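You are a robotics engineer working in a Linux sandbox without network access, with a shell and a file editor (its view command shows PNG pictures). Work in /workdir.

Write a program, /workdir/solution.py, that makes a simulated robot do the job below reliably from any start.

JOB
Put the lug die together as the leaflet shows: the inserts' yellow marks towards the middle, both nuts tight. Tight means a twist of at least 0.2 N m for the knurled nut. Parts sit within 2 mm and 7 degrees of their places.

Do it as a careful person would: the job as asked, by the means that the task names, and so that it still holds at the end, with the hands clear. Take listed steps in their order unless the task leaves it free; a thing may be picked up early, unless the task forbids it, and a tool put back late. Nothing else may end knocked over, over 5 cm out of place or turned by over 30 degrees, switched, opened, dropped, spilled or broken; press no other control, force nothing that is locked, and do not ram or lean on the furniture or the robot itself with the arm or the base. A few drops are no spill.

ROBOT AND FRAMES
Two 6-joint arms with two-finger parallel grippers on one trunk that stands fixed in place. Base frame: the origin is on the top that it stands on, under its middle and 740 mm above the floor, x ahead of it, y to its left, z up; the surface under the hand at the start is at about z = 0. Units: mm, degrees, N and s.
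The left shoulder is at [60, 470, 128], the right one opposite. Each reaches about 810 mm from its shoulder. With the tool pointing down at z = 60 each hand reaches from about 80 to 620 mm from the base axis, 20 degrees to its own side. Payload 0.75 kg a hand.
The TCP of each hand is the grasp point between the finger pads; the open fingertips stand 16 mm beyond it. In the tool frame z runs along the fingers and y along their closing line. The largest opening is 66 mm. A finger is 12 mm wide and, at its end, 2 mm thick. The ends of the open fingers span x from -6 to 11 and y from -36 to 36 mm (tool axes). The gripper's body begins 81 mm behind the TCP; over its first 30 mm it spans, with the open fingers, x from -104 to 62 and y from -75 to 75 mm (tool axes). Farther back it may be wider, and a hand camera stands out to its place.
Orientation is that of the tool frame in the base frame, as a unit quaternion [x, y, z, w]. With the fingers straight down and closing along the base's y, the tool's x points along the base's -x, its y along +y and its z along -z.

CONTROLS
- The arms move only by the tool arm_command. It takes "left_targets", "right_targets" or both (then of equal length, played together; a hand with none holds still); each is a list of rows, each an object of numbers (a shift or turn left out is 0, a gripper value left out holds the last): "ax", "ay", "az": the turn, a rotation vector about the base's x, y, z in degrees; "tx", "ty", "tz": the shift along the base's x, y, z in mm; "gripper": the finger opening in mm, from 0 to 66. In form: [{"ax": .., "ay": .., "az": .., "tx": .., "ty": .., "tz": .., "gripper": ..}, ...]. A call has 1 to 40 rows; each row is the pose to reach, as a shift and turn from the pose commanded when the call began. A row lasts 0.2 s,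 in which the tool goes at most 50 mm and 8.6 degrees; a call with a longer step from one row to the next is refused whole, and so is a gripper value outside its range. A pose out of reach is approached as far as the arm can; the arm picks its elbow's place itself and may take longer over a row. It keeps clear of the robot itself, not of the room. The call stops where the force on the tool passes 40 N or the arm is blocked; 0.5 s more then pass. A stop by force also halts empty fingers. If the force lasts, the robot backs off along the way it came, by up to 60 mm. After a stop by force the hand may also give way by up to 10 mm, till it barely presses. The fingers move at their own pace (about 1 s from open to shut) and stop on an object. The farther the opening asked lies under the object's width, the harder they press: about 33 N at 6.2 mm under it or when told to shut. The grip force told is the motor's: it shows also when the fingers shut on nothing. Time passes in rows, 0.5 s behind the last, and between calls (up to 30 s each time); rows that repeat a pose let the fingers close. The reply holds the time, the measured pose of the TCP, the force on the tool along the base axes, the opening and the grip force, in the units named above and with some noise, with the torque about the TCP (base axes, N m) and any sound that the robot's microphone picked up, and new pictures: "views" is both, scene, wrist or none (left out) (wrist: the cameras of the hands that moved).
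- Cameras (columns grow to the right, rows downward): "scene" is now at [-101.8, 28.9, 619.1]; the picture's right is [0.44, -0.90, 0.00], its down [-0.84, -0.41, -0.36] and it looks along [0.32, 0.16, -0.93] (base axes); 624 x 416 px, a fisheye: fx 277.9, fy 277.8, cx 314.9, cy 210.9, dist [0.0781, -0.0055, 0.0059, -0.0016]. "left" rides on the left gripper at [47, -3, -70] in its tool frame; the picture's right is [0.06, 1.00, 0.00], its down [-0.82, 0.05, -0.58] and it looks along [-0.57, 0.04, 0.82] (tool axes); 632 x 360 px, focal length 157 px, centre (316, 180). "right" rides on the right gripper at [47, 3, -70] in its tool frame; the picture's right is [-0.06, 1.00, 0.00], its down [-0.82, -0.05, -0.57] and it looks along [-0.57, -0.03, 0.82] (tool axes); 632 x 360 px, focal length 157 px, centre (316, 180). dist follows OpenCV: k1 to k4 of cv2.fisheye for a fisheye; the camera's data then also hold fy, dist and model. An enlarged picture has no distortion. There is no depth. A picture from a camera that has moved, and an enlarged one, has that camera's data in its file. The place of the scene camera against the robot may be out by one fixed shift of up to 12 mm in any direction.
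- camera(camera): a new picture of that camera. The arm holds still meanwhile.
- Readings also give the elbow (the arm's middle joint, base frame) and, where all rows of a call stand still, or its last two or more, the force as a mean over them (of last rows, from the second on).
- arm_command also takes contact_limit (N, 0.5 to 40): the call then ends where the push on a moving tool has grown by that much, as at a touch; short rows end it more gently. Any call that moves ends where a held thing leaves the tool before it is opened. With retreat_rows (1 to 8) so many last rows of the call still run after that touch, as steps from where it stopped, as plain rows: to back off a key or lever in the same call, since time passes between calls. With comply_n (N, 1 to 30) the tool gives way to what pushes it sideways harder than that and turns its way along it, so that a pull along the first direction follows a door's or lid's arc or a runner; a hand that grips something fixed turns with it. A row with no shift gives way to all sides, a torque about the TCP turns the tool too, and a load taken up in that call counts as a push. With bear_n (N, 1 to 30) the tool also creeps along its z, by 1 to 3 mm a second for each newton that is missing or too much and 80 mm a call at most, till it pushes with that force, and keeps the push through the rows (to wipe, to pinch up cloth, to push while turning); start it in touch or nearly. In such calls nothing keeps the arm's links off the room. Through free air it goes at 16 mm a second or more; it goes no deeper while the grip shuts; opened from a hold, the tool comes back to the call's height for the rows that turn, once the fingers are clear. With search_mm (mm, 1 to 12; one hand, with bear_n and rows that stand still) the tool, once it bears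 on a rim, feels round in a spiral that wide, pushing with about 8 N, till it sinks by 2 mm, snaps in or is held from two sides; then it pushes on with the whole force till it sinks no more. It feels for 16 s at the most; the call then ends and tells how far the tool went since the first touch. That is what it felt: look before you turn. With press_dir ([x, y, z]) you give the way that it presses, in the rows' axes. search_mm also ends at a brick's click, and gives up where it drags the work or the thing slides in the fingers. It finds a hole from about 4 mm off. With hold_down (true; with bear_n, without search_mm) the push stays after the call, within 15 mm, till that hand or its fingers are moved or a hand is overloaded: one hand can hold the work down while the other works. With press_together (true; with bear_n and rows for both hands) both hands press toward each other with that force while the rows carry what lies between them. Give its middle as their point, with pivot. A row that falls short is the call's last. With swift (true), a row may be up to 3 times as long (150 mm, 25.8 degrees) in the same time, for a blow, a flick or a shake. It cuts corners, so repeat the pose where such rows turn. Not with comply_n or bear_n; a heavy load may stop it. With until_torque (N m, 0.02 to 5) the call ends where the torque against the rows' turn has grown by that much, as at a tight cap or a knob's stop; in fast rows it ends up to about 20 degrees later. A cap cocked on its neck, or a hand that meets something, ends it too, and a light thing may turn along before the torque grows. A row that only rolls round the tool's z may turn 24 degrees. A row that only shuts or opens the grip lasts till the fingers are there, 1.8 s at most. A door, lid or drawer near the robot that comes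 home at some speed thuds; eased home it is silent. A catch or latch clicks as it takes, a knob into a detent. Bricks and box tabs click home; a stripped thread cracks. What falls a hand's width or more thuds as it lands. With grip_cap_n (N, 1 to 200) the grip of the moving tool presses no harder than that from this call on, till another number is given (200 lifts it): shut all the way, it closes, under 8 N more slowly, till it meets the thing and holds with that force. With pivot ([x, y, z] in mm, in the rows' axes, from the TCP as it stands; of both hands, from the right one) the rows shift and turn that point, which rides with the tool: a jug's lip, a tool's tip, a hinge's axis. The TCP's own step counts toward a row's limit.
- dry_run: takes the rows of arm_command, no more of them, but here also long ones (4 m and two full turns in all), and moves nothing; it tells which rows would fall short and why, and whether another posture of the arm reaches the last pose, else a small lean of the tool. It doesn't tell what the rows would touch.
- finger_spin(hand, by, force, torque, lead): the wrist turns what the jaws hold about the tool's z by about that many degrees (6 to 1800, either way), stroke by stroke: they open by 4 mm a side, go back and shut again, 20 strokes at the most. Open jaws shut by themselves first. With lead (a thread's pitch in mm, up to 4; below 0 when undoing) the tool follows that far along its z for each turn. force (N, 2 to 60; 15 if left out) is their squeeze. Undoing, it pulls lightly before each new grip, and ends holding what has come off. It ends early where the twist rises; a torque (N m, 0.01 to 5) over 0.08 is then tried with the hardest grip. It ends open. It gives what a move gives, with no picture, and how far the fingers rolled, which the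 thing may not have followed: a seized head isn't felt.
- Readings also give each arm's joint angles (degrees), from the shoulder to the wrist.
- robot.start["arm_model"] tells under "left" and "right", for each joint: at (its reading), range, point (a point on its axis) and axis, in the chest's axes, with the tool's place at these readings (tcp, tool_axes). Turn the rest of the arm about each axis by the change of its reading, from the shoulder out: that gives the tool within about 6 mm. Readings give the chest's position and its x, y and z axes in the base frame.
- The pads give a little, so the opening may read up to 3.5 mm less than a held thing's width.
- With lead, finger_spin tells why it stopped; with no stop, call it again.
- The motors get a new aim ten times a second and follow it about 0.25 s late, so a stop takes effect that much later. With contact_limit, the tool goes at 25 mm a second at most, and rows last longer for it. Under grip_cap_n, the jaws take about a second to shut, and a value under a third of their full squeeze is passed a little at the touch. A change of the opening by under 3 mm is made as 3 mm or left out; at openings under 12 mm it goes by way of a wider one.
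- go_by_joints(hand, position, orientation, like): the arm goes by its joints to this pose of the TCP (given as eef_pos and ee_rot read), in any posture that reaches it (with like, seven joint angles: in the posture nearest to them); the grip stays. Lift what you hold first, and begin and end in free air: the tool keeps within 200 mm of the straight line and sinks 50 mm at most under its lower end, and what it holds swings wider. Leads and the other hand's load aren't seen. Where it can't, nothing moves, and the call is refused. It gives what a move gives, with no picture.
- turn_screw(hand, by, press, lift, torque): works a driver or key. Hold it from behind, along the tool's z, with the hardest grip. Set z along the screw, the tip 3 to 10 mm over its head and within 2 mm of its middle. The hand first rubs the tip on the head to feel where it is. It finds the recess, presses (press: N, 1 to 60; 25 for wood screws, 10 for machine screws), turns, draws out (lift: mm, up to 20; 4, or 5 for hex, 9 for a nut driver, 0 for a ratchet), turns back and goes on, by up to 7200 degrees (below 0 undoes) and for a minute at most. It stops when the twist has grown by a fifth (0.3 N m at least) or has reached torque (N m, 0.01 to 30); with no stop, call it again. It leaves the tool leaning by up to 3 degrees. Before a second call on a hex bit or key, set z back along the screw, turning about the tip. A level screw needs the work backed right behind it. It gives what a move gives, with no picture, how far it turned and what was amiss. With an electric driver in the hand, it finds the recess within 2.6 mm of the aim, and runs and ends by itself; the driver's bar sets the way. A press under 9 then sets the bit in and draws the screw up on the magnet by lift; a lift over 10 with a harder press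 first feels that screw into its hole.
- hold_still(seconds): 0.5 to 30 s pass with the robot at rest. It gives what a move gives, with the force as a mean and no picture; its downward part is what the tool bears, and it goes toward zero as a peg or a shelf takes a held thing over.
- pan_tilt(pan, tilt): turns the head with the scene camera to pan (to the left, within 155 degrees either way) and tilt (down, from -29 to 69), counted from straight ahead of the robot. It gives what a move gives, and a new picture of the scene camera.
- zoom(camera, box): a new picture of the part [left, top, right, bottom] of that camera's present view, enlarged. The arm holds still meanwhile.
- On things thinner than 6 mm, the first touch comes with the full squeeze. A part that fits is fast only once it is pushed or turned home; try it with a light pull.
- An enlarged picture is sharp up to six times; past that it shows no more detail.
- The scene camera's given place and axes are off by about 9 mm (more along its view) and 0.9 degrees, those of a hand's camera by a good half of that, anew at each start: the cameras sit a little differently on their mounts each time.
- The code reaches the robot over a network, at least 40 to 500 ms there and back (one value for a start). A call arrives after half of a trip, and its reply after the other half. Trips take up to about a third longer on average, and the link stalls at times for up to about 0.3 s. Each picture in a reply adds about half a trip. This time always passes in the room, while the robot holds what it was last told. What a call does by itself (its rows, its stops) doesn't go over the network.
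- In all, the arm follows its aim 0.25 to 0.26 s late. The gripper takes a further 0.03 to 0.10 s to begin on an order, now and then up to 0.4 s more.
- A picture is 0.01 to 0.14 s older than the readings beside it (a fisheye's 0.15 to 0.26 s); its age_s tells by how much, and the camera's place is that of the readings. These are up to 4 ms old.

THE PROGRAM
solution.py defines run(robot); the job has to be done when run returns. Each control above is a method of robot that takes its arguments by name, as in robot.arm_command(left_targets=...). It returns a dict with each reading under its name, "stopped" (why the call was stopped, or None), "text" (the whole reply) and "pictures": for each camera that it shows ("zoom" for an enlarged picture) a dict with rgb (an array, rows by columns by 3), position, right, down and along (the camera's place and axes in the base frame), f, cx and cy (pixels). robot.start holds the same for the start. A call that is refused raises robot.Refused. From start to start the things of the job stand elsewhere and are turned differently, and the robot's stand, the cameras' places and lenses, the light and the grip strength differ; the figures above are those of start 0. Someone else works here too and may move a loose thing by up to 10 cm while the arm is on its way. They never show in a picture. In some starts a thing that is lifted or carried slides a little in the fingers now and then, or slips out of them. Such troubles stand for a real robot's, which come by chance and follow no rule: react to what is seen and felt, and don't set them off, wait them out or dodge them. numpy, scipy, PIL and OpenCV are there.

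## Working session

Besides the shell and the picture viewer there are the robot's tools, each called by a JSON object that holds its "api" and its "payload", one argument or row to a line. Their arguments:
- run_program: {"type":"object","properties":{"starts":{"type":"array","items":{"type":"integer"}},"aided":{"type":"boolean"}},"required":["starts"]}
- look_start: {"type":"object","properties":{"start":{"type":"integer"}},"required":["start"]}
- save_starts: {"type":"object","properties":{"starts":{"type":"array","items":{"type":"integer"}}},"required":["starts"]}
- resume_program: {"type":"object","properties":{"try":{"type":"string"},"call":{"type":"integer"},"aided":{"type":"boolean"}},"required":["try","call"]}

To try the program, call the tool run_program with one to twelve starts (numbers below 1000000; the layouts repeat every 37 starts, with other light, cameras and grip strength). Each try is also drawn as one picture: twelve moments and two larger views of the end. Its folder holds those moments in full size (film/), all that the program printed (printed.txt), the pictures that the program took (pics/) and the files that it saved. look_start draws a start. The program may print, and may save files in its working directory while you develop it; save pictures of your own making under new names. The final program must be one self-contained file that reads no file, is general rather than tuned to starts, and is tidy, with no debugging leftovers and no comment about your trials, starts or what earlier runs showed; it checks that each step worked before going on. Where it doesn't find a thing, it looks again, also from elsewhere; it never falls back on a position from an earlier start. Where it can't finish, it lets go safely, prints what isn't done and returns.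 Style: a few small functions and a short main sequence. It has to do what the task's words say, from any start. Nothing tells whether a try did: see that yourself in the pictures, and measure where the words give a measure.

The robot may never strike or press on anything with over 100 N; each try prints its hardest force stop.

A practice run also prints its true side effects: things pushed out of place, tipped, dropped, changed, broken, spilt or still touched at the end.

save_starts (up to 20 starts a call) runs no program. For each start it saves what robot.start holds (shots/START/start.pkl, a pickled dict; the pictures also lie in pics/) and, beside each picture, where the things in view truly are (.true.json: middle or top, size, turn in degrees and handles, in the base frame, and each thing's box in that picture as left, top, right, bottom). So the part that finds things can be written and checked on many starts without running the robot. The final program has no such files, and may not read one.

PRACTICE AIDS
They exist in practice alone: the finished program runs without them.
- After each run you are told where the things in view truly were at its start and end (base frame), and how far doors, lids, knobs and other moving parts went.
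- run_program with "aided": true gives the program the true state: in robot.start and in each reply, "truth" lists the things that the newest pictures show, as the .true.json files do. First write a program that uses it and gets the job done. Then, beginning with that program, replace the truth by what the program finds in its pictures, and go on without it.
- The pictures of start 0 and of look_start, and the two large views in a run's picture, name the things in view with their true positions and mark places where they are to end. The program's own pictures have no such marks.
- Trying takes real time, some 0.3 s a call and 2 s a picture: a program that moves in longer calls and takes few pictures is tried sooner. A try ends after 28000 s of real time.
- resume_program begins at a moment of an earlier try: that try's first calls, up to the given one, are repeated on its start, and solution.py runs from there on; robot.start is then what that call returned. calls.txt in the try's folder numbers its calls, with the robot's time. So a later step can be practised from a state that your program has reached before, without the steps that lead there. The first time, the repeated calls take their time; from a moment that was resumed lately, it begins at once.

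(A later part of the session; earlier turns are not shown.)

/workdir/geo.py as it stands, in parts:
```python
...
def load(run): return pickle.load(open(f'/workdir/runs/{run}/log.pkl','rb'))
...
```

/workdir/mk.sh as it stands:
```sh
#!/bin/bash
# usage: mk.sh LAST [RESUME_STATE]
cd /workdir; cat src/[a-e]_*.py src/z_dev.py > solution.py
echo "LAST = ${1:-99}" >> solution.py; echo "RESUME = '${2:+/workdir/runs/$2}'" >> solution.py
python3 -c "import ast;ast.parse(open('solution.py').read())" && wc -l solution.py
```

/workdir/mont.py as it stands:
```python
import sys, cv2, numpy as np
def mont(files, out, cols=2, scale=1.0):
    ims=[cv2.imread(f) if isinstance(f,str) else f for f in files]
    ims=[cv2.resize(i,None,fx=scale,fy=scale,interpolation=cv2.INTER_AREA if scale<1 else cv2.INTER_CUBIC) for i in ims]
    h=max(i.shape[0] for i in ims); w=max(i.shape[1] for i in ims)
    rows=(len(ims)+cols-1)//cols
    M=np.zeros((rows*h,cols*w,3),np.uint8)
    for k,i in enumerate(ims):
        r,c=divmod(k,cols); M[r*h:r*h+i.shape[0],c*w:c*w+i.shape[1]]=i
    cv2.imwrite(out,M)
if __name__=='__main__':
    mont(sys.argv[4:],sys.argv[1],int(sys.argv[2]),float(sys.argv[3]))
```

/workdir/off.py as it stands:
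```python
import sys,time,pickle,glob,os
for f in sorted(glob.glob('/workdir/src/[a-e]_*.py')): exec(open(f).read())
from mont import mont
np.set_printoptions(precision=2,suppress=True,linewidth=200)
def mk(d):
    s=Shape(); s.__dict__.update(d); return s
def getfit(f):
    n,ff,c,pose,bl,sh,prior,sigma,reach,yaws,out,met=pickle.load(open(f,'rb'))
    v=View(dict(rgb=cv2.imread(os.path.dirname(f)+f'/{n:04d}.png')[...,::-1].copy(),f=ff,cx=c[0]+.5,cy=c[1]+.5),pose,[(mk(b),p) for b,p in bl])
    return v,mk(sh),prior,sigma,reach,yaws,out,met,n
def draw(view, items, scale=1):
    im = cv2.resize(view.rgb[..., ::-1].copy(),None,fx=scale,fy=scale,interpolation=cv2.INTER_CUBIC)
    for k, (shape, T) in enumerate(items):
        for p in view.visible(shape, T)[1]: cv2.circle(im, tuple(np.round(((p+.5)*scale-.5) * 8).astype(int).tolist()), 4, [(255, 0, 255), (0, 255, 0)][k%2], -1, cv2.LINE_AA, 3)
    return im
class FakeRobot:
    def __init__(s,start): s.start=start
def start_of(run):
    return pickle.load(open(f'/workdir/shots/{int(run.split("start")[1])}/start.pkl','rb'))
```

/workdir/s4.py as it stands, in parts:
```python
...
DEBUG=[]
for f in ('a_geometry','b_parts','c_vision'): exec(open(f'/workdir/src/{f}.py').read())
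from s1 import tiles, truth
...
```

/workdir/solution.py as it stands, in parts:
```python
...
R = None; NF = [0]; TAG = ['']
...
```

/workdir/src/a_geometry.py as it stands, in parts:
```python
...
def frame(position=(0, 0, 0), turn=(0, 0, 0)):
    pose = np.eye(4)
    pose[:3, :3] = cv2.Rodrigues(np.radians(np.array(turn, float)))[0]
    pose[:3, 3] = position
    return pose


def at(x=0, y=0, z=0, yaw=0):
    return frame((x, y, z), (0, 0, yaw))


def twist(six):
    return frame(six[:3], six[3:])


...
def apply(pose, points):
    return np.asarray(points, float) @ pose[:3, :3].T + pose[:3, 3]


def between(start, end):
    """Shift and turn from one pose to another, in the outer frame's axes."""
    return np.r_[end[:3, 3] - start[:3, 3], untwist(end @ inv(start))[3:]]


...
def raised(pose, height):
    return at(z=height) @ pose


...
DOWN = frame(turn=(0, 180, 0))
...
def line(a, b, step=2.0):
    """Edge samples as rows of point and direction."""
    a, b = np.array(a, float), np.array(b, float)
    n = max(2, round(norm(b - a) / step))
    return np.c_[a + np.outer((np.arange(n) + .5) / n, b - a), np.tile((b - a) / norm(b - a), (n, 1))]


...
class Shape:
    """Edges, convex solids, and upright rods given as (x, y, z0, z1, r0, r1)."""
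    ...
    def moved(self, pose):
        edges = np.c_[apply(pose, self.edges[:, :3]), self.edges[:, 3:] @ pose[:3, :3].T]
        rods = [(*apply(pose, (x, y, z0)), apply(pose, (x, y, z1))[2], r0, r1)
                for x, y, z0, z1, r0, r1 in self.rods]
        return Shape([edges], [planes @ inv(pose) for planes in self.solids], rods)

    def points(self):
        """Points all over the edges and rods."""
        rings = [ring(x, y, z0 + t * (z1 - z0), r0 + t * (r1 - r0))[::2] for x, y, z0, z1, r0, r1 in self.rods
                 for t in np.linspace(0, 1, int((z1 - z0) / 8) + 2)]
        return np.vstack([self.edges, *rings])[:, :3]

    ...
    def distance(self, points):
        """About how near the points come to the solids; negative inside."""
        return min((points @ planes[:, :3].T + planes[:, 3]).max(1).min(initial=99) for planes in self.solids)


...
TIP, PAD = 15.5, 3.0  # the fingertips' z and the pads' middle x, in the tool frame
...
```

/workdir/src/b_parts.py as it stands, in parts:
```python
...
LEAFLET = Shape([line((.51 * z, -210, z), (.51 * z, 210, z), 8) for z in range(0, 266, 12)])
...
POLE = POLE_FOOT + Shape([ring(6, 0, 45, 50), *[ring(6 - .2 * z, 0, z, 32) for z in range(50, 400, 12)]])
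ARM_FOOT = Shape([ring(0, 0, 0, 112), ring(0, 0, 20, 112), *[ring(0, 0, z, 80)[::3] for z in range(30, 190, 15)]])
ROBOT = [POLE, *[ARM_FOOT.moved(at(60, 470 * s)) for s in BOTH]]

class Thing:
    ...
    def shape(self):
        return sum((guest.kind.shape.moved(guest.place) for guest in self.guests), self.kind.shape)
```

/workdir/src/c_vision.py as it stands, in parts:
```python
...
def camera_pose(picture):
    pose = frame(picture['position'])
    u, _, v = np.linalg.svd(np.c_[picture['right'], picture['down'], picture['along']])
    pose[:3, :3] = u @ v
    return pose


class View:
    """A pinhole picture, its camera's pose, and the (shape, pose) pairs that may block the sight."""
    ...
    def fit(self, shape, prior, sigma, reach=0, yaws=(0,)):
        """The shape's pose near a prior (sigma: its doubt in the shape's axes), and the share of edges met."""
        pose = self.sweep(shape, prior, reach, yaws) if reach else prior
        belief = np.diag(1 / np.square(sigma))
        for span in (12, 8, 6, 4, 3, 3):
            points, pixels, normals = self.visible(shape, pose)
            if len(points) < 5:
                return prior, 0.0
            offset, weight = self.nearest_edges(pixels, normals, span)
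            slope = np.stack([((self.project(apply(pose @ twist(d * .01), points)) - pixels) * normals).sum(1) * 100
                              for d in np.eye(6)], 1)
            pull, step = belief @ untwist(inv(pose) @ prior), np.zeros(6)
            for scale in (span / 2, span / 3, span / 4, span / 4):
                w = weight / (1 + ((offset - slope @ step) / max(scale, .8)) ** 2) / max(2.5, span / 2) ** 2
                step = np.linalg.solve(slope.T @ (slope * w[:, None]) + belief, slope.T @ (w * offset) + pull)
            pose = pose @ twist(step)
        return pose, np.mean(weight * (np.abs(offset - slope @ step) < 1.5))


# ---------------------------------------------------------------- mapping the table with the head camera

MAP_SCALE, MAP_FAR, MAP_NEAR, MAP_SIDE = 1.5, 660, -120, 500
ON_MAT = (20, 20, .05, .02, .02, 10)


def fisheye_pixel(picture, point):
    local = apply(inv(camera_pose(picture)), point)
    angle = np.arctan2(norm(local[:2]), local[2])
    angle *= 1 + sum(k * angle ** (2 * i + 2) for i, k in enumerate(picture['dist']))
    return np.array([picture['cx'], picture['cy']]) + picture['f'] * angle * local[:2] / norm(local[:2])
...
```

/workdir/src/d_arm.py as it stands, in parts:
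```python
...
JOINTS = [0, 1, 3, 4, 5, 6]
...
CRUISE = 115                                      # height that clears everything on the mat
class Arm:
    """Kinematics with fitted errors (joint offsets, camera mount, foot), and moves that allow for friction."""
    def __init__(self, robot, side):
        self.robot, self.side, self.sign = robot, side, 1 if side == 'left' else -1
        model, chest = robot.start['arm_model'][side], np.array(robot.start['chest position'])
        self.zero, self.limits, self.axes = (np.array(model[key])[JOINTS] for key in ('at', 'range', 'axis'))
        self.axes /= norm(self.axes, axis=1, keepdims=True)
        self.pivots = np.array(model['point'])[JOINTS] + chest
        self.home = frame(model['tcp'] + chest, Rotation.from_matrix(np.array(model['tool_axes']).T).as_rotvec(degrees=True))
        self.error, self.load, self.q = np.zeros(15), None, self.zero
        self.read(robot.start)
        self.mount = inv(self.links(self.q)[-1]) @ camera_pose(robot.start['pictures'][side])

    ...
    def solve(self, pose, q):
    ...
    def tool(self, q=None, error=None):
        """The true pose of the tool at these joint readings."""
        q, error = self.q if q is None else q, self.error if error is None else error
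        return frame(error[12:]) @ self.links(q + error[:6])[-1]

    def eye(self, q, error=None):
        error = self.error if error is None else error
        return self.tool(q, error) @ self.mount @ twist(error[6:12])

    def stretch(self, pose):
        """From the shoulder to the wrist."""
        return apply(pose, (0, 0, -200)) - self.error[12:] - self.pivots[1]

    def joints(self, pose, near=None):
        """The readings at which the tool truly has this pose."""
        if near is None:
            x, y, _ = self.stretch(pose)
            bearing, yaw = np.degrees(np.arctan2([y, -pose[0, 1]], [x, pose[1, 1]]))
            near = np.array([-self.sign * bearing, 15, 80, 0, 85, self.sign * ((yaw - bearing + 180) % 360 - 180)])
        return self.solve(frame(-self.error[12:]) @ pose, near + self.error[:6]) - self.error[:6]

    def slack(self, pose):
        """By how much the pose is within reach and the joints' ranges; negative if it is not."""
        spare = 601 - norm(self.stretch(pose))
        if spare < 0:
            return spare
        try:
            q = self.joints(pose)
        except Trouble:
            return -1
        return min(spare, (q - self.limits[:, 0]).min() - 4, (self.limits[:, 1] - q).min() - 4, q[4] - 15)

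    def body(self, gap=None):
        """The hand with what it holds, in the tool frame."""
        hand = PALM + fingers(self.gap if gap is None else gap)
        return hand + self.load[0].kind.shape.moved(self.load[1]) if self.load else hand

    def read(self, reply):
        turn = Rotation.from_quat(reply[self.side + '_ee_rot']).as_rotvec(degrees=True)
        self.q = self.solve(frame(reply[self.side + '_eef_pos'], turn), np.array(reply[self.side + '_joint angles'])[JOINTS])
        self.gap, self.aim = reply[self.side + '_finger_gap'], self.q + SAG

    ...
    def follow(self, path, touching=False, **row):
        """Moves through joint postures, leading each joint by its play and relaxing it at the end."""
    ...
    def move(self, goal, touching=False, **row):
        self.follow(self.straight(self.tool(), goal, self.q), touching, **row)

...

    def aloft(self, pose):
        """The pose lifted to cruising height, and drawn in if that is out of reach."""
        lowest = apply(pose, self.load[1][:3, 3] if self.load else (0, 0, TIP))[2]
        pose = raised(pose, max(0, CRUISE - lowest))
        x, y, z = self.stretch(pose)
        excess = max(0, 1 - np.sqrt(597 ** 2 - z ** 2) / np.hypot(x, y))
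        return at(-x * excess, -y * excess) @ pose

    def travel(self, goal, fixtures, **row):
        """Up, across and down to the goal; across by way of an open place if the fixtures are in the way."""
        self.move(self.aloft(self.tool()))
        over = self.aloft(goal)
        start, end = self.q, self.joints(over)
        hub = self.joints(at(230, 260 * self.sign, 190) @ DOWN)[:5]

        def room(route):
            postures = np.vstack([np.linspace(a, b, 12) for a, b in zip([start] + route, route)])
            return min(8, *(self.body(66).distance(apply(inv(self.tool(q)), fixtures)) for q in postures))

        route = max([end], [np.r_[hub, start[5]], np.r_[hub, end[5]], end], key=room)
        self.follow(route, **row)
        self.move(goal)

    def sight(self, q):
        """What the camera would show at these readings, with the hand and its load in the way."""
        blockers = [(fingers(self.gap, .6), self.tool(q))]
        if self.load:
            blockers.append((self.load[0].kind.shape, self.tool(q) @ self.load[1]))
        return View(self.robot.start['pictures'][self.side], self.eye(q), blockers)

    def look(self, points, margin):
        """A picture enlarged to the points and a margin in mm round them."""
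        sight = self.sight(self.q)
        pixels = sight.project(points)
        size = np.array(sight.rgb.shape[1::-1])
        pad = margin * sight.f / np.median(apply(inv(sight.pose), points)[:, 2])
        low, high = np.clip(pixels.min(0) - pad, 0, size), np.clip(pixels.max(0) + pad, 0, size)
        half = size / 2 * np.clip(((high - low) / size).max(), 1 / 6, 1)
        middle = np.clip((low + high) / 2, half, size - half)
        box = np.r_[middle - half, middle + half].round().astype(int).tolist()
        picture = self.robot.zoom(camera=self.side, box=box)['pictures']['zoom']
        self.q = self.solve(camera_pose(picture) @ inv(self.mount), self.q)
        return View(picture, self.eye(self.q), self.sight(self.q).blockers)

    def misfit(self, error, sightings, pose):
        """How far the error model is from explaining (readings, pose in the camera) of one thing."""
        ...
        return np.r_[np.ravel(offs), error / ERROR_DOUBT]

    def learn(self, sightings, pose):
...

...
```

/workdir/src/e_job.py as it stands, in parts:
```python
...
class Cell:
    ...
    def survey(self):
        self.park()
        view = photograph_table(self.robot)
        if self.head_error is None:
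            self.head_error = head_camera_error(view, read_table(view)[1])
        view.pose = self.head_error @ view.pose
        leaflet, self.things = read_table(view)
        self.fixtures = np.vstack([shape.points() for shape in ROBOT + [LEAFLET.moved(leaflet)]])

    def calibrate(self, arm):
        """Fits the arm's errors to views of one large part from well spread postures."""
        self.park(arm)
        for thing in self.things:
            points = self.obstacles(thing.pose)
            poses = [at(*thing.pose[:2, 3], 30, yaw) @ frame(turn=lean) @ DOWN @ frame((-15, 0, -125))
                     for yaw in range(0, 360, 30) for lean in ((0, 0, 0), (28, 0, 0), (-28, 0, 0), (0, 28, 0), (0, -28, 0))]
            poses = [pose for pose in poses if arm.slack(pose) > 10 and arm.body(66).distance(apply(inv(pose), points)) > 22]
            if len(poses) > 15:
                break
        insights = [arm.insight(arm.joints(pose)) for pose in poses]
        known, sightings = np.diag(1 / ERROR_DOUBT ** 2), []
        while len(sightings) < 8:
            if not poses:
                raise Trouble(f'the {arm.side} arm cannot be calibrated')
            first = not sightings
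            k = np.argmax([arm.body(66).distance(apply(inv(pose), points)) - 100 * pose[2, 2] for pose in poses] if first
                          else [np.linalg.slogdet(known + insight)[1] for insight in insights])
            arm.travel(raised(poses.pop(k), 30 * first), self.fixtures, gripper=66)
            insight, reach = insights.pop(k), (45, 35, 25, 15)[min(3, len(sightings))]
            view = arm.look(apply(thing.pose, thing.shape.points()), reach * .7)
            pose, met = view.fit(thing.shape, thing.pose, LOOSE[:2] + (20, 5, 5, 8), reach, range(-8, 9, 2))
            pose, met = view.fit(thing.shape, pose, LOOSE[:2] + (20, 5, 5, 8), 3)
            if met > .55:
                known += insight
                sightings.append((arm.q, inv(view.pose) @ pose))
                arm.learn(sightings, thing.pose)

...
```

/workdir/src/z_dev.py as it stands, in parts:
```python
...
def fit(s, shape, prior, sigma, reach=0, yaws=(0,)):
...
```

View /workdir/runs/013_start4/film.png

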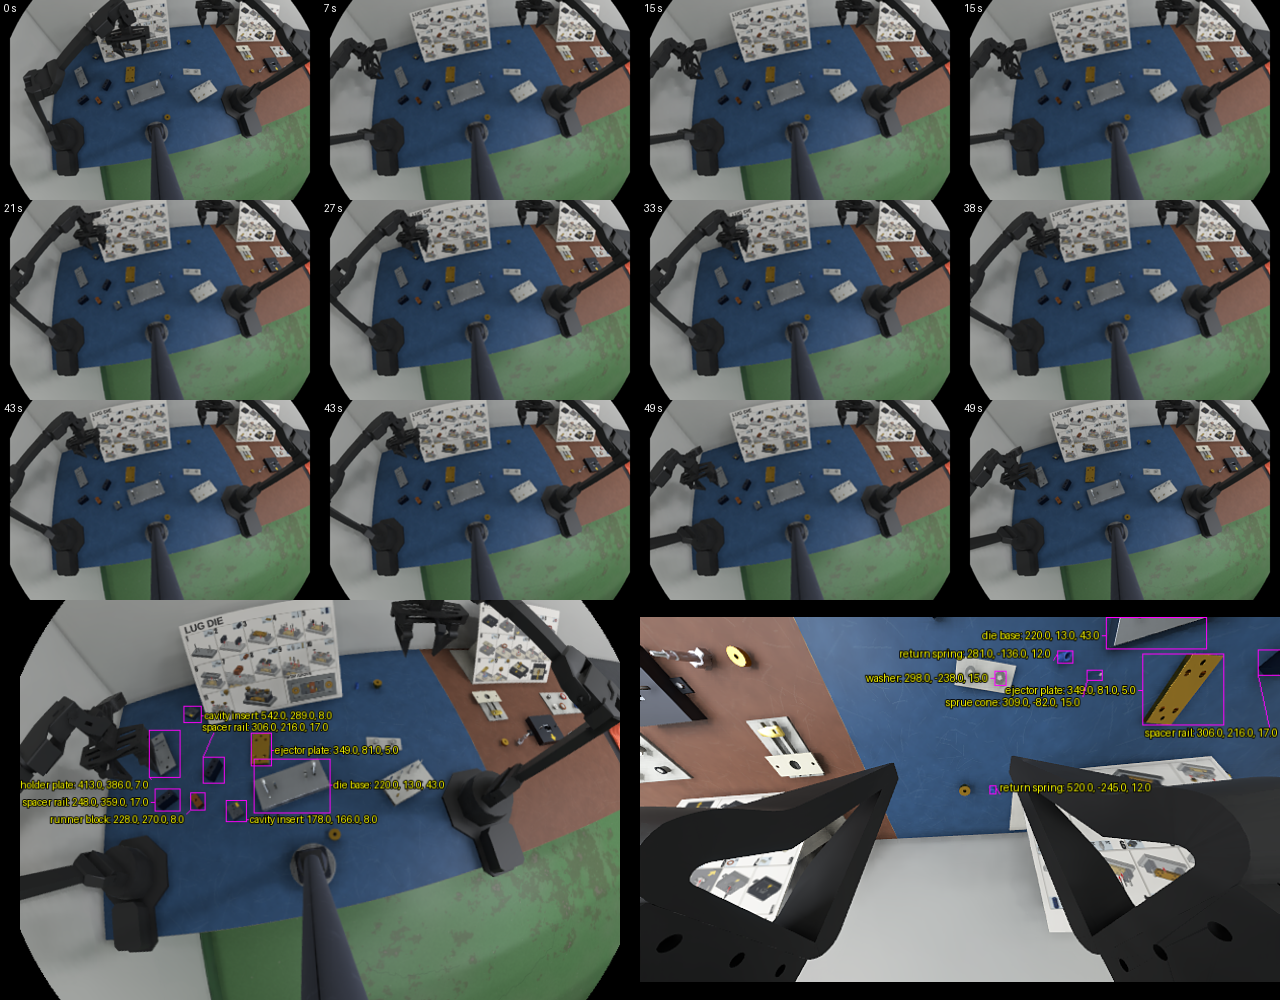

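```bash
cd /workdir && cat > o2.py <<'E'
from off import *
import json
L=pickle.load(open('runs/013_start4/log.pkl','rb'))
print(L[-2][3]['left_joint angles'],L[-1][3]['left_joint angles'],L[-1][3]['left_elbow'],L[-1][3]['left_eef_pos'])
print(open(sorted(glob.glob('runs/013_start4/pics/*zoom.json'))[0]).read())
o=pickle.load(open('o1.pkl','rb'))
for (run,side),S in o.items():
    L=pickle.load(open(f'runs/{run}/log.pkl','rb'))
    ns=[l[0] for l in L if l[1]=='zoom' and l[2]['camera']==side]
    raw=[np.array(L[n-2][3][side+'_joint angles'])[JOINTS] for n in ns]
    for name,qs in (('cam',[s[0] for s in S]),('ee',[s[0]-s[4] for s in S]),('raw',raw)):
        arm=Arm(FakeRobot(start_of(run)),side); s=[(q,x[1]) for q,x in zip(qs,S)]; arm.learn(s,S[0][2])
        r=arm.misfit(arm.error,s,S[0][2])[:-15].reshape(-1,6)*(.25,.25,.35,.15,.15,.1)
        print(run,side,name,np.sqrt((r**2).mean(0)),arm.error)
    print(' raw-ee\n',np.array([a-(s[0]-s[4]) for a,s in zip(raw,S)]))
E
python3 o2.py; python3 -c "
import pickle;s=pickle.load(open('shots/4/start.pkl','rb'));print(s['arm_model']['left'])"
```

```text
[37.1, 9.5, 0.0, 83.0, 0.0, 87.5, 46.0] [40.7, -24.3, 0.0, 118.9, 0.3, 85.6, 47.1] [7.1, 515.2, 426.0] [233.2, 319.7, 202.1]
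{"position": [299.1, 427.8, 269.0], "right": [0.8708, 0.4917, 0.0021], "down": [0.4015, -0.7136, 0.574], "along": [0.2837, -0.4989, -0.8188], "f": 495.6, "cx": 682.3, "cy": 252.6, "age_s": 0.023}
012_start3 left cam [0.09 0.11 0.67 0.15 0.1  0.02] [ 0.08 -0.3   0.59  1.3  -1.41  1.18  2.55  5.18 -2.25  0.11 -0.32 -0.34  1.46 -0.07  0.24]
012_start3 left ee [0.25 0.18 0.69 0.16 0.13 0.04] [ 0.1  -0.22  0.67  1.34 -1.53  1.11  2.93  4.88 -3.18 -0.04 -0.36 -0.37  2.46 -0.05  0.24]
012_start3 left raw [0.12 0.21 0.66 0.12 0.1  0.07] [ 0.12 -0.33  0.73  1.26 -1.49  1.17  2.93  4.52 -2.76 -0.01 -0.34 -0.36  2.23 -0.34  0.36]
 raw-ee
 [[ 0.02 -0.02  0.04  0.07 -0.1  -0.02]
 [-0.04  0.   -0.07 -0.02  0.09  0.05]
 [-0.05 -0.01  0.04  0.02 -0.02 -0.15]
 [-0.01  0.05 -0.08 -0.05 -0.    0.05]
 [-0.03  0.07 -0.18 -0.03  0.1  -0.02]]
012_start4 left cam [0.38 0.16 0.2  0.34 0.21 0.05] [-0.12 -0.28 -0.23  1.59 -0.78 -5.    0.5   2.87  0.6   0.09 -0.04  0.15 -0.86  4.17  0.1 ]
012_start4 left ee [0.29 0.23 0.39 0.33 0.2  0.06] [-0.22 -0.21 -0.26  1.58 -0.75 -5.15  0.14  2.42 -0.26  0.15 -0.14  0.09 -0.98  4.28 -0.15]
012_start4 left raw [0.31 0.24 0.37 0.29 0.17 0.08] [-0.35 -0.16 -0.33  1.65 -0.8  -5.25  0.12  2.29 -0.15  0.14 -0.13  0.1  -1.74  4.57  0.06]
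 raw-ee
 [[ 0.02  0.01 -0.04 -0.04  0.08 -0.05]
 [-0.02 -0.02  0.08 -0.   -0.1  -0.03]
 [ 0.03 -0.05 -0.01  0.01 -0.01 -0.01]
 [ 0.04  0.07 -0.04 -0.01  0.13 -0.01]
 [ 0.05  0.12 -0.09 -0.02  0.04  0.03]
 [ 0.02 -0.01  0.01 -0.05 -0.01 -0.08]
 [ 0.01  0.04 -0.06 -0.1   0.07  0.1 ]
 [ 0.03 -0.01 -0.02  0.01  0.06 -0.02]]
012_start4 right cam [0.23 0.14 0.42 0.14 0.1  0.06] [ 0.68  0.01 -0.08 -0.73  0.7   2.1   3.86  4.4   3.01 -0.69  0.14  0.12  6.72  2.18  0.51]
012_start4 right ee [0.2  0.25 0.42 0.16 0.13 0.09] [ 0.9   0.09 -0.12 -0.78  0.68  2.28  3.84  4.71  1.88 -0.72  0.12  0.11  8.69  1.8  -0.12]
012_start4 right raw [0.44 0.25 0.28 0.16 0.14 0.09] [ 0.8   0.21 -0.27 -0.77  0.66  2.22  3.97  5.03  1.77 -0.74  0.13  0.11  7.82  1.58  0.03]
 raw-ee
 [[ 0.03  0.03 -0.   -0.03 -0.02  0.06]
 [ 0.02 -0.03  0.15 -0.01 -0.13  0.04]
 [-0.1  -0.01  0.07  0.25 -0.05 -0.32]
 [ 0.01  0.01  0.1   0.1  -0.01 -0.05]
 [-0.04  0.06  0.01 -0.04  0.05 -0.03]
 [-0.03 -0.09  0.21  0.04 -0.07  0.05]
 [ 0.01  0.04 -0.09 -0.05  0.15 -0.08]
 [-0.03  0.05 -0.09  0.    0.02 -0.03]]
{'at': [62.52, 32.41, 0.0, 41.07, -0.01, 107.33, 62.41], 'range': [[-175.0, 175.0], [-104.0, 70.0], [0.0, 0.0], [2.0, 178.0], [-175.0, 175.0], [-105.0, 126.0], [-175.0, 175.0]], 'point': [[60.0, 470.0, -48.0], [60.0, 470.0, 0.0], [60.0, 470.0, 0.0], [157.4, 282.7, 221.4], [245.9, 112.6, 278.2], [290.1, 27.6, 306.7], [289.4, 28.9, 201.9]], 'axis': [[0.0, 0.0, -1.0], [0.8872, 0.4614, 0.0], [0.0, 0.0, 0.0], [0.8872, 0.4614, 0.0], [-0.4424, 0.8506, -0.2843], [0.8872, 0.4615, 0.0002], [0.0064, -0.0128, 0.9999]], 'slides': [False, False, False, False, False, False, False], 'tcp': [288.9, 30.1, 106.9], 'tool_axes': [[-1.0, 0.0012, 0.0056], [0.0012, 0.9999, 0.0128], [-0.0056, 0.0128, -0.9999]]}
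```

```bash
cd /workdir && cat > o3.py <<'E'
from off import *
import json
for run in ('012_start3','012_start4','009_start1','009_start2','009_start4'):
    L=pickle.load(open(f'runs/{run}/log.pkl','rb')); pics=sorted(glob.glob(f'runs/{run}/pics/*zoom.json'))
    if len(L[0])!=4: print(len(L[0]), [type(x) for x in L[0]]); continue
    for side in ('left','right'):
        k=-1; last=None; D=[]
        for l in L:
            if l[1]=='zoom':
                k+=1
                if l[2]['camera']==side and last is not None:
                    E=frame(last[side+'_eef_pos'],Rotation.from_quat(last[side+'_ee_rot']).as_rotvec(degrees=True)); D.append((E,camera_pose(json.load(open(pics[k])))))
            elif side+'_eef_pos' in l[3]: last=l[3]
        if len(D)<5: continue
        M0=inv(D[0][0])@D[0][1]
        f=lambda x,m: np.ravel([between(frame(x[6:9]*m)@E@M0@twist(x[:6]),C) for E,C in D])
        for m in (0,1):
            r=least_squares(lambda x:np.r_[f(x,m),x*1e-3],np.zeros(9)); res=r.fun[:-9].reshape(-1,6)
            print(run,side,len(D),m,res.std(0),r.x[6:])
        if run=='012_start4': print(res)
E
python3 o3.py
```

```text
012_start3 left 5 0 [0.3  0.26 0.17 0.04 0.03 0.04] [0. 0. 0.]
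012_start3 left 5 1 [0.16 0.12 0.18 0.04 0.03 0.04] [ 0.67 -0.22 -1.14]
012_start4 left 8 0 [0.37 0.27 0.24 0.04 0.03 0.05] [0. 0. 0.]
012_start4 left 8 1 [0.17 0.23 0.24 0.04 0.03 0.05] [ 0.7   0.32 -0.87]
[[ 0.19  0.15 -0.32  0.02 -0.01 -0.08]
 [ 0.19  0.36 -0.12  0.03 -0.03  0.02]
 [-0.05  0.24  0.07  0.03 -0.02  0.05]
 [-0.06 -0.31 -0.1   0.08  0.03  0.02]
 [ 0.1  -0.27 -0.26  0.04  0.04  0.07]
 [ 0.12  0.03  0.43  0.14 -0.   -0.03]
 [-0.31 -0.18  0.06  0.06 -0.07  0.07]
 [-0.18 -0.02  0.25  0.05 -0.05  0.01]]
012_start4 right 8 0 [0.44 0.33 0.1  0.07 0.06 0.07] [0. 0. 0.]
012_start4 right 8 1 [0.04 0.16 0.08 0.07 0.06 0.07] [ 0.47  0.26 -1.38]
[[-0.02 -0.08  0.12 -0.05 -0.06 -0.07]
 [-0.04 -0.14  0.03  0.13 -0.02 -0.04]
 [ 0.04 -0.22  0.01  0.13  0.11  0.14]
 [ 0.01  0.26  0.03  0.02  0.03  0.05]
 [ 0.05  0.14  0.08  0.04  0.02  0.04]
 [ 0.02 -0.02 -0.15  0.12 -0.1   0.03]
 [ 0.01  0.17 -0.09 -0.03 -0.02  0.11]
 [-0.08 -0.1  -0.03  0.08  0.03 -0.  ]]
3 [<class 'str'>, <class 'dict'>, <class 'dict'>]
3 [<class 'str'>, <class 'dict'>, <class 'dict'>]
3 [<class 'str'>, <class 'dict'>, <class 'dict'>]
```

```bash
cd /workdir && ./mk.sh 0; cat >> solution.py <<'E'
def experiment(R):
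    for pan, tilt in ((90, 25), (-90, 25)):
        R.pan_tilt(pan=pan, tilt=tilt)
E
```

```text
1124 solution.py
```

{"api": "run_program", "payload": {
  "starts": [4]
}}

```text
start 4: the program ran to its end; ended at 6 s after 2 calls; force stops 0; side effects: none; picture: runs/014_start4/film.png
truly, at the start (base frame, mm): die base middle [220.0, 13.0, 43.0], turned -81.0 degrees; spacer rail middle [306.0, 216.0, 17.0], turned 59.0 degrees; spacer rail middle [248.0, 359.0, 17.0], turned -153.0 degrees; ejector plate middle [349.0, 81.0, 5.0], turned 171.0 degrees; ejector pin middle [166.0, -231.0, 32.0], turned -73.0 degrees; ejector pin middle [176.0, -263.0, 32.0], turned -73.0 degrees; ejector pin middle [186.0, -294.0, 32.0], turned -73.0 degrees; ejector pin middle [196.0, -326.0, 32.0], turned -73.0 degrees; return spring middle [281.0, -136.0, 12.0], turned -18.0 degrees; return spring middle [520.0, -245.0, 12.0], turned -20.0 degrees; holder plate middle [413.0, 386.0, 7.0], turned 22.0 degrees; runner block middle [228.0, 270.0, 8.0], turned 119.0 degrees; cavity insert middle [178.0, 166.0, 8.0], turned -68.0 degrees; cavity insert middle [542.0, 289.0, 8.0], turned 141.0 degrees; sprue cone middle [309.0, -82.0, 15.0], turned 121.0 degrees; washer middle [298.0, -238.0, 15.0], turned -103.0 degrees
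truly, at the end (base frame, mm): die base middle [220.0, 13.0, 43.0], turned -81.0 degrees; spacer rail middle [306.0, 216.0, 17.0], turned 59.0 degrees; spacer rail middle [248.0, 359.0, 17.0], turned -153.0 degrees; ejector plate middle [349.0, 81.0, 5.0], turned 171.0 degrees; ejector pin middle [166.0, -231.0, 32.0], turned -73.0 degrees; ejector pin middle [176.0, -263.0, 32.0], turned -73.0 degrees; ejector pin middle [186.0, -294.0, 32.0], turned -73.0 degrees; ejector pin middle [196.0, -326.0, 32.0], turned -73.0 degrees; return spring middle [281.0, -136.0, 12.0], turned -18.0 degrees; return spring middle [520.0, -245.0, 12.0], turned -20.0 degrees; holder plate middle [413.0, 386.0, 7.0], turned 22.0 degrees; runner block middle [228.0, 270.0, 8.0], turned 119.0 degrees; cavity insert middle [178.0, 166.0, 8.0], turned -68.0 degrees; cavity insert middle [542.0, 289.0, 8.0], turned 141.0 degrees; sprue cone middle [309.0, -82.0, 15.0], turned 121.0 degrees; washer middle [298.0, -238.0, 15.0], turned -103.0 degrees
```

```bash
cd /workdir && ls runs/014_start4/pics; python3 mont.py v/a.png 2 1 $(ls runs/014_start4/pics/*scene.png | tail -2)
```

```text
000_left.json
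000_left.png
000_right.json
000_right.png
000_scene.json
000_scene.png
001_scene.json
001_scene.png
002_scene.json
002_scene.png
```

View /workdir/v/a.png

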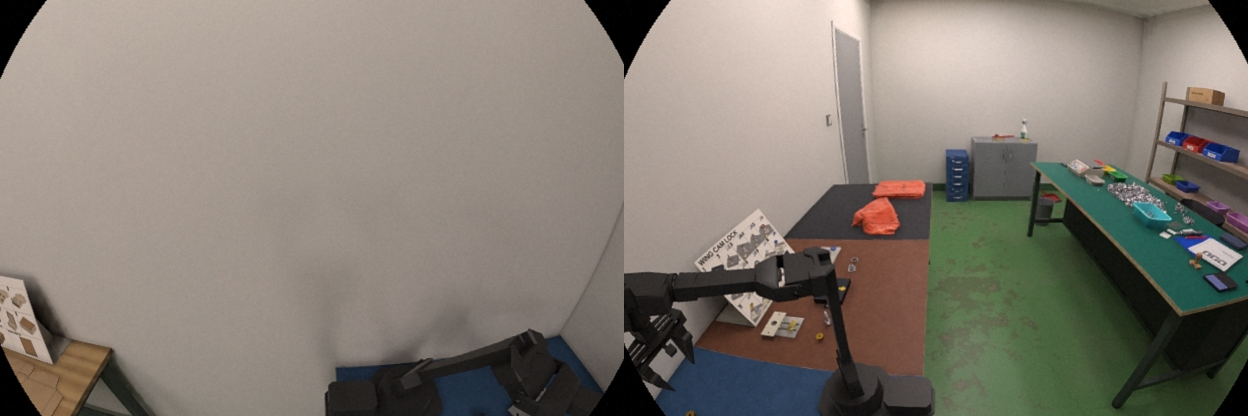

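```bash
cd /workdir && cat > o4.py <<'E'
from off import *
import json
ims=[]
for k in range(20):
    st=pickle.load(open(f'shots/{k}/start.pkl','rb')); p=st['pictures']['scene']
    X,Y=np.mgrid[800:-200:-4,750:-700:-4]; P=np.c_[X.ravel(),Y.ravel(),0*X.ravel()]
    l=apply(inv(camera_pose(p)),P); r=norm(l[:,:2],axis=1); a=np.arctan2(r,l[:,2]); a=a*(1+sum(c*a**(2*i+2) for i,c in enumerate(p['dist'])))
    uv=np.array([p['cx'],p['cy']])+p['f']*a[:,None]*l[:,:2]/r[:,None]
    im=cv2.remap(p['rgb'],uv.reshape(*X.shape,2).astype('f4'),None,cv2.INTER_LINEAR)[...,::-1].copy()
    for y in (500,550,600): im[::4,(750-y)//4]=(0,0,255)
    for x in (600,700): im[(800-x)//4,::4]=(0,0,255)
    cv2.putText(im,str(k),(5,20),0,.6,(0,255,255),2); ims.append(im)
cv2.imwrite('v/a.png',np.vstack([np.hstack(ims[i*4:i*4+4]) for i in range(5)]))
A=[]
for f in glob.glob('shots/*/pics/*scene.true.json'):
    d=json.load(open(f)); d=d if isinstance(d,list) else d.get('things',d)
    A+=[(t.get('middle') or t.get('top'))[:2] for t in d if not 'leaflet' in str(t.get('name'))]
A=np.array(A); print(A.min(0),A.max(0), np.sort(A[:,1])[-12:],np.sort(A[:,1])[:12])
E
python3 o4.py
```

```text
Traceback (most recent call last):
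  File "/workdir/o4.py", line 17, in <module>
    A+=[(t.get('middle') or t.get('top'))[:2] for t in d if not 'leaflet' in str(t.get('name'))]
        ~~~~~~~~~~~~~~~~~~~~~~~~~~~~~~~~~^^^^
TypeError: 'NoneType' object is not subscriptable
```

View /workdir/v/a.png

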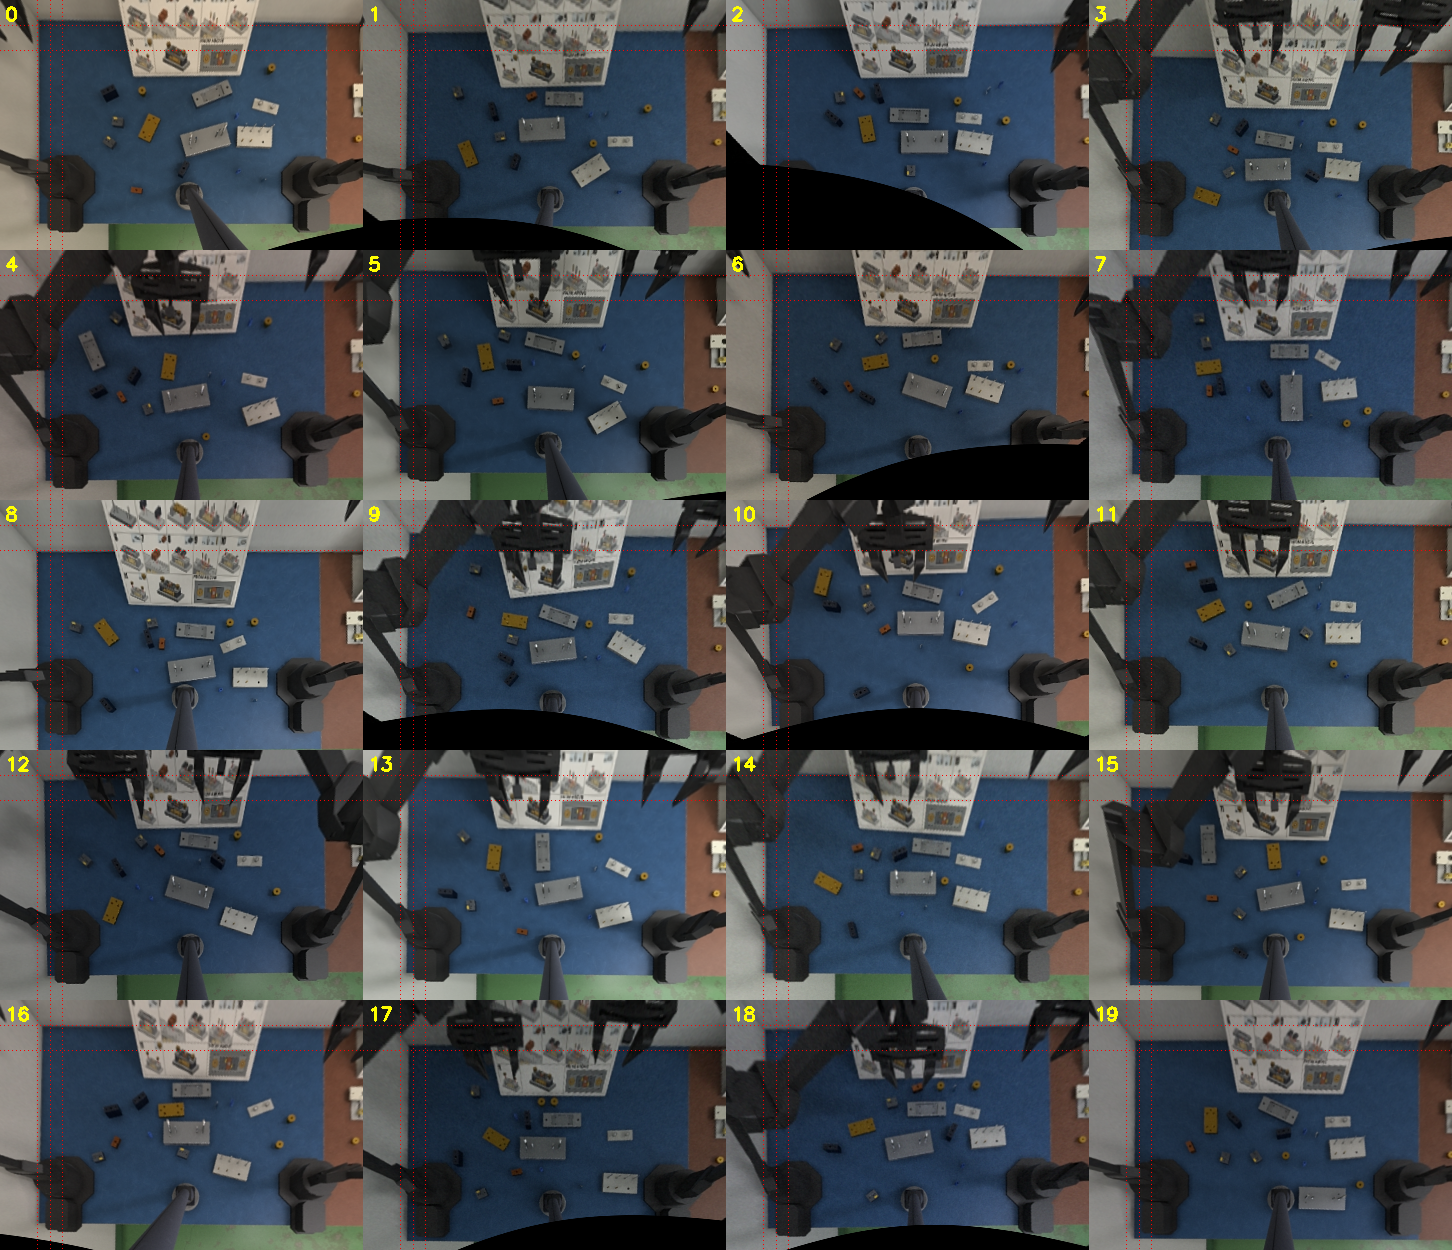

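```bash
cd /workdir
cat > ed.py <<'E'
def rep(path, old, new, count=1):
    s = open(path).read()
    assert s.count(old) >= 1, (path, old)
    assert count != 1 or s.count(old) == 1, ('many', path, old)
    open(path, 'w').write(s.replace(old, new))
def sub(path, start, end, new):
    s = open(path).read(); a = s.index(start); b = s.index(end, a + 1) if end else len(s)
    open(path, 'w').write(s[:a] + new + s[b:])
A, B, C, D, E, Z = ['/workdir/src/' + n + '.py' for n in ('a_geometry', 'b_parts', 'c_vision', 'd_arm', 'e_job', 'z_dev')]
E
python3 - <<'E'
from ed import *
rep(B,"ROBOT = [POLE,","""WALL = Shape([line((0, -600, z), (0, 600, z), 20) for z in range(60, 330, 20)])
LEFT_WALL, BEHIND_LEAFLET = 572, 195  # the bench stands in a corner
ROBOT = [POLE,""")
rep(C,'''        return pose, np.mean(weight * (np.abs(offset - slope @ step) < 1.5))
''','''        return pose, np.mean(weight * (np.abs(offset - slope @ step) < 1.5))

    def find(self, shape, prior, sigma, reach, enough):
        """Fits from guesses scattered round the prior until enough of the edges are met."""
        scatter, best = np.random.default_rng(0), (prior, 0.0)
        for attempt in range(12):
            guess = prior @ twist(scatter.normal(size=6) * sigma * .5 * (attempt > 0))
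            pose, _ = self.fit(shape, guess, sigma, reach, np.linspace(-.6, .6, 3) * sigma[5])
            best = max(best, self.fit(shape, pose, sigma, 3), key=lambda fit: fit[1])
            if best[1] > enough:
                break
        return best
''')
rep(D,"        self.q = self.solve(camera_pose(picture) @ inv(self.mount), self.q)\n        return View(picture, self.eye(self.q), self.sight(self.q).blockers)","        return View(picture, sight.pose, sight.blockers)")
rep(D,"(self.limits[:, 1] - q).min() - 4, q[4] - 15)","(self.limits[:, 1] - q).min() - 4, q[4] - 15, self.elbow_room(q))")
rep(D,"    def slack(self, pose):",'''    def elbow_room(self, q):
        """How much farther the back of the upper arm may lean towards the left wall."""
        bearing, lean = np.radians(q[:2] * (-self.sign, 1))
        return LEFT_WALL - 36 - self.pivots[1, 1] - 300 * np.sin(lean) * np.sin(bearing)

    def slack(self, pose):''')
sub(D,"    def aloft(self","    def sight(self",'''    def aloft(self, pose):
        """The pose lifted to cruising height, and drawn in or pushed out if it cannot be taken there."""
        lowest = apply(pose, self.load[1][:3, 3] if self.load else (0, 0, TIP))[2]
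        pose = raised(pose, max(0, CRUISE - lowest))
        x, y, z = self.stretch(pose)
        outward = np.array([x, y, 0]) / np.hypot(x, y)
        pose = frame(outward * min(0, np.sqrt(597 ** 2 - z ** 2) - np.hypot(x, y))) @ pose
        while self.elbow_room(self.joints(pose)) < 0:
            pose = frame(outward * 5) @ pose
        return pose

    def travel(self, goal, fixtures, **row):
        """Up, across and down to the goal; across by way of an open place if the fixtures are in the way."""
        self.move(self.aloft(self.tool()))
        start, end = self.q, self.joints(self.aloft(goal))
        hub = self.joints(at(260, 220 * self.sign, 170) @ DOWN)[:5]

        def path(*stops):
            postures = np.vstack([np.linspace(a, b, 9)[1:] for a, b in zip([start, *stops], stops)])
            return [self.joints(self.aloft(self.tool(q)), q) for q in postures]

        def room(postures):
            return min(8, *(self.body(66).distance(apply(inv(self.tool(q)), fixtures)) for q in postures))

        route = path(end)
        if room(route) < 8:
            route = max(route, path(np.r_[hub, start[5]], np.r_[hub, end[5]], end), key=room)
        self.follow(route, **row)
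        self.move(goal)

''')
rep(E,"ROBOT + [LEAFLET.moved(leaflet)]])","""ROBOT + [
            LEAFLET.moved(leaflet), WALL.moved(at(leaflet[0, 3] + BEHIND_LEAFLET)), WALL.moved(at(300, LEFT_WALL, 0, 90))]])""")
rep(E,"frame((-15, 0, -125))","frame((5, 0, -125))")
sub(E,"            insight, reach = insights.pop(k)","                known += insight","""            insight, reach = insights.pop(k), (45, 35, 25)[min(2, len(sightings))]
            view = arm.look(apply(thing.pose, thing.shape.points()), reach * .5)
            pose, met = view.find(thing.shape, thing.pose, (15, 15, 15, 4, 4, 6), reach, .8)
            if met > .7:
""")
rep(E,"if arm.slack(pose) > 10 and","if min(arm.slack(pose), arm.slack(raised(pose, 30))) > 10 and")
E
./mk.sh 3
```

```text
1148 solution.py
```

{"api": "run_program", "payload": {
  "starts": [3,4]
}}

```text
start 3: the program ran to its end; ended at 225 s after 112 calls; force stops 0; side effects: none; picture: runs/015_start3/film.png
truly, at the start (base frame, mm): die base middle [135.0, 37.0, 43.0], turned -87.0 degrees; spacer rail middle [296.0, 142.0, 17.0], turned -127.0 degrees; spacer rail middle [110.0, -140.0, 17.0], turned -29.0 degrees; ejector plate middle [25.0, 280.0, 5.0], turned -108.0 degrees; ejector pin middle [165.0, -213.0, 32.0], turned -96.0 degrees; ejector pin middle [161.0, -245.0, 32.0], turned -96.0 degrees; ejector pin middle [158.0, -278.0, 32.0], turned -96.0 degrees; ejector pin middle [154.0, -311.0, 32.0], turned -96.0 degrees; return spring middle [326.0, -95.0, 12.0], turned 0.0 degrees; return spring middle [35.0, -250.0, 12.0], turned 177.0 degrees; holder plate middle [254.0, 12.0, 7.0], turned -99.0 degrees; runner block middle [212.0, 178.0, 8.0], turned -27.0 degrees; cavity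 insert middle [333.0, 250.0, 8.0], turned 63.0 degrees; cavity insert middle [121.0, 191.0, 8.0], turned -149.0 degrees; sprue cone middle [232.0, -96.0, 15.0], turned 171.0 degrees; washer middle [234.0, -187.0, 15.0], turned -92.0 degrees
truly, at the end (base frame, mm): die base middle [135.0, 37.0, 43.0], turned -87.0 degrees; spacer rail middle [343.0, 77.0, 17.0], turned -128.0 degrees; spacer rail middle [110.0, -140.0, 17.0], turned -29.0 degrees; ejector plate middle [25.0, 280.0, 5.0], turned -108.0 degrees; return spring middle [326.0, -95.0, 12.0], turned 0.0 degrees; return spring middle [35.0, -250.0, 12.0], turned 177.0 degrees; holder plate middle [254.0, 12.0, 7.0], turned -99.0 degrees; runner block middle [212.0, 178.0, 8.0], turned -27.0 degrees; cavity insert middle [333.0, 250.0, 8.0], turned 63.0 degrees; cavity insert middle [121.0, 191.0, 8.0], turned -149.0 degrees; sprue cone middle [232.0, -96.0, 15.0], turned 171.0 degrees; washer middle [234.0, -187.0, 15.0], turned -92.0 degrees; washer middle [232.0, -237.0, 15.0], turned -92.0 degrees; knurled nut middle [317.0, -335.0, 11.0], turned 11.0 degrees; knurled nut middle [324.0, -218.0, 11.0], turned 116.0 degrees; die leaflet middle [485.0, 0.0, 133.0], turned -90.0 degrees
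^^^^^^^^^^^^^^^^^^^^^^^^^^^^^^^^^^^^^^^^^^^^^^^^^
  File "solution.py", line 865, in locate
    raise Trouble(f'the {thing.name} is not where it was')
<run_path>.Trouble: the rail is not where it was

start 4: the program ran to its end; ended at 226 s after 105 calls; force stops 0; side effects: none; picture: runs/015_start4/film.png
truly, at the start (base frame, mm): die base middle [220.0, 13.0, 43.0], turned -81.0 degrees; spacer rail middle [306.0, 216.0, 17.0], turned 59.0 degrees; spacer rail middle [248.0, 359.0, 17.0], turned -153.0 degrees; ejector plate middle [349.0, 81.0, 5.0], turned 171.0 degrees; ejector pin middle [166.0, -231.0, 32.0], turned -73.0 degrees; ejector pin middle [176.0, -263.0, 32.0], turned -73.0 degrees; ejector pin middle [186.0, -294.0, 32.0], turned -73.0 degrees; ejector pin middle [196.0, -326.0, 32.0], turned -73.0 degrees; return spring middle [281.0, -136.0, 12.0], turned -18.0 degrees; return spring middle [520.0, -245.0, 12.0], turned -20.0 degrees; holder plate middle [413.0, 386.0, 7.0], turned 22.0 degrees; runner block middle [228.0, 270.0, 8.0], turned 119.0 degrees; cavity insert middle [178.0, 166.0, 8.0], turned -68.0 degrees; cavity insert middle [542.0, 289.0, 8.0], turned 141.0 degrees; sprue cone middle [309.0, -82.0, 15.0], turned 121.0 degrees; washer middle [298.0, -238.0, 15.0], turned -103.0 degrees
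truly, at the end (base frame, mm): die base middle [220.0, 13.0, 43.0], turned -81.0 degrees; spacer rail middle [265.0, 158.0, 17.0], turned 65.0 degrees; spacer rail middle [248.0, 359.0, 17.0], turned -153.0 degrees; ejector plate middle [349.0, 81.0, 5.0], turned 171.0 degrees; ejector pin middle [166.0, -231.0, 32.0], turned -73.0 degrees; ejector pin middle [176.0, -263.0, 32.0], turned -73.0 degrees; ejector pin middle [186.0, -294.0, 32.0], turned -73.0 degrees; ejector pin middle [196.0, -326.0, 32.0], turned -73.0 degrees; return spring middle [281.0, -136.0, 12.0], turned -18.0 degrees; holder plate middle [413.0, 386.0, 7.0], turned 22.0 degrees; runner block middle [228.0, 270.0, 8.0], turned 119.0 degrees; cavity insert middle [178.0, 166.0, 8.0], turned -68.0 degrees; cavity insert middle [542.0, 289.0, 8.0], turned 141.0 degrees; sprue cone middle [309.0, -82.0, 15.0], turned 121.0 degrees; washer middle [298.0, -238.0, 15.0], turned -103.0 degrees; washer middle [287.0, -286.0, 15.0], turned -103.0 degrees
^^^^^^^^^^^^^^^^^^^^^^^^^^^^^^^^^^^^^^^^^^^^^^^^^
  File "solution.py", line 865, in locate
    raise Trouble(f'the {thing.name} is not where it was')
<run_path>.Trouble: the rail is not where it was
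```

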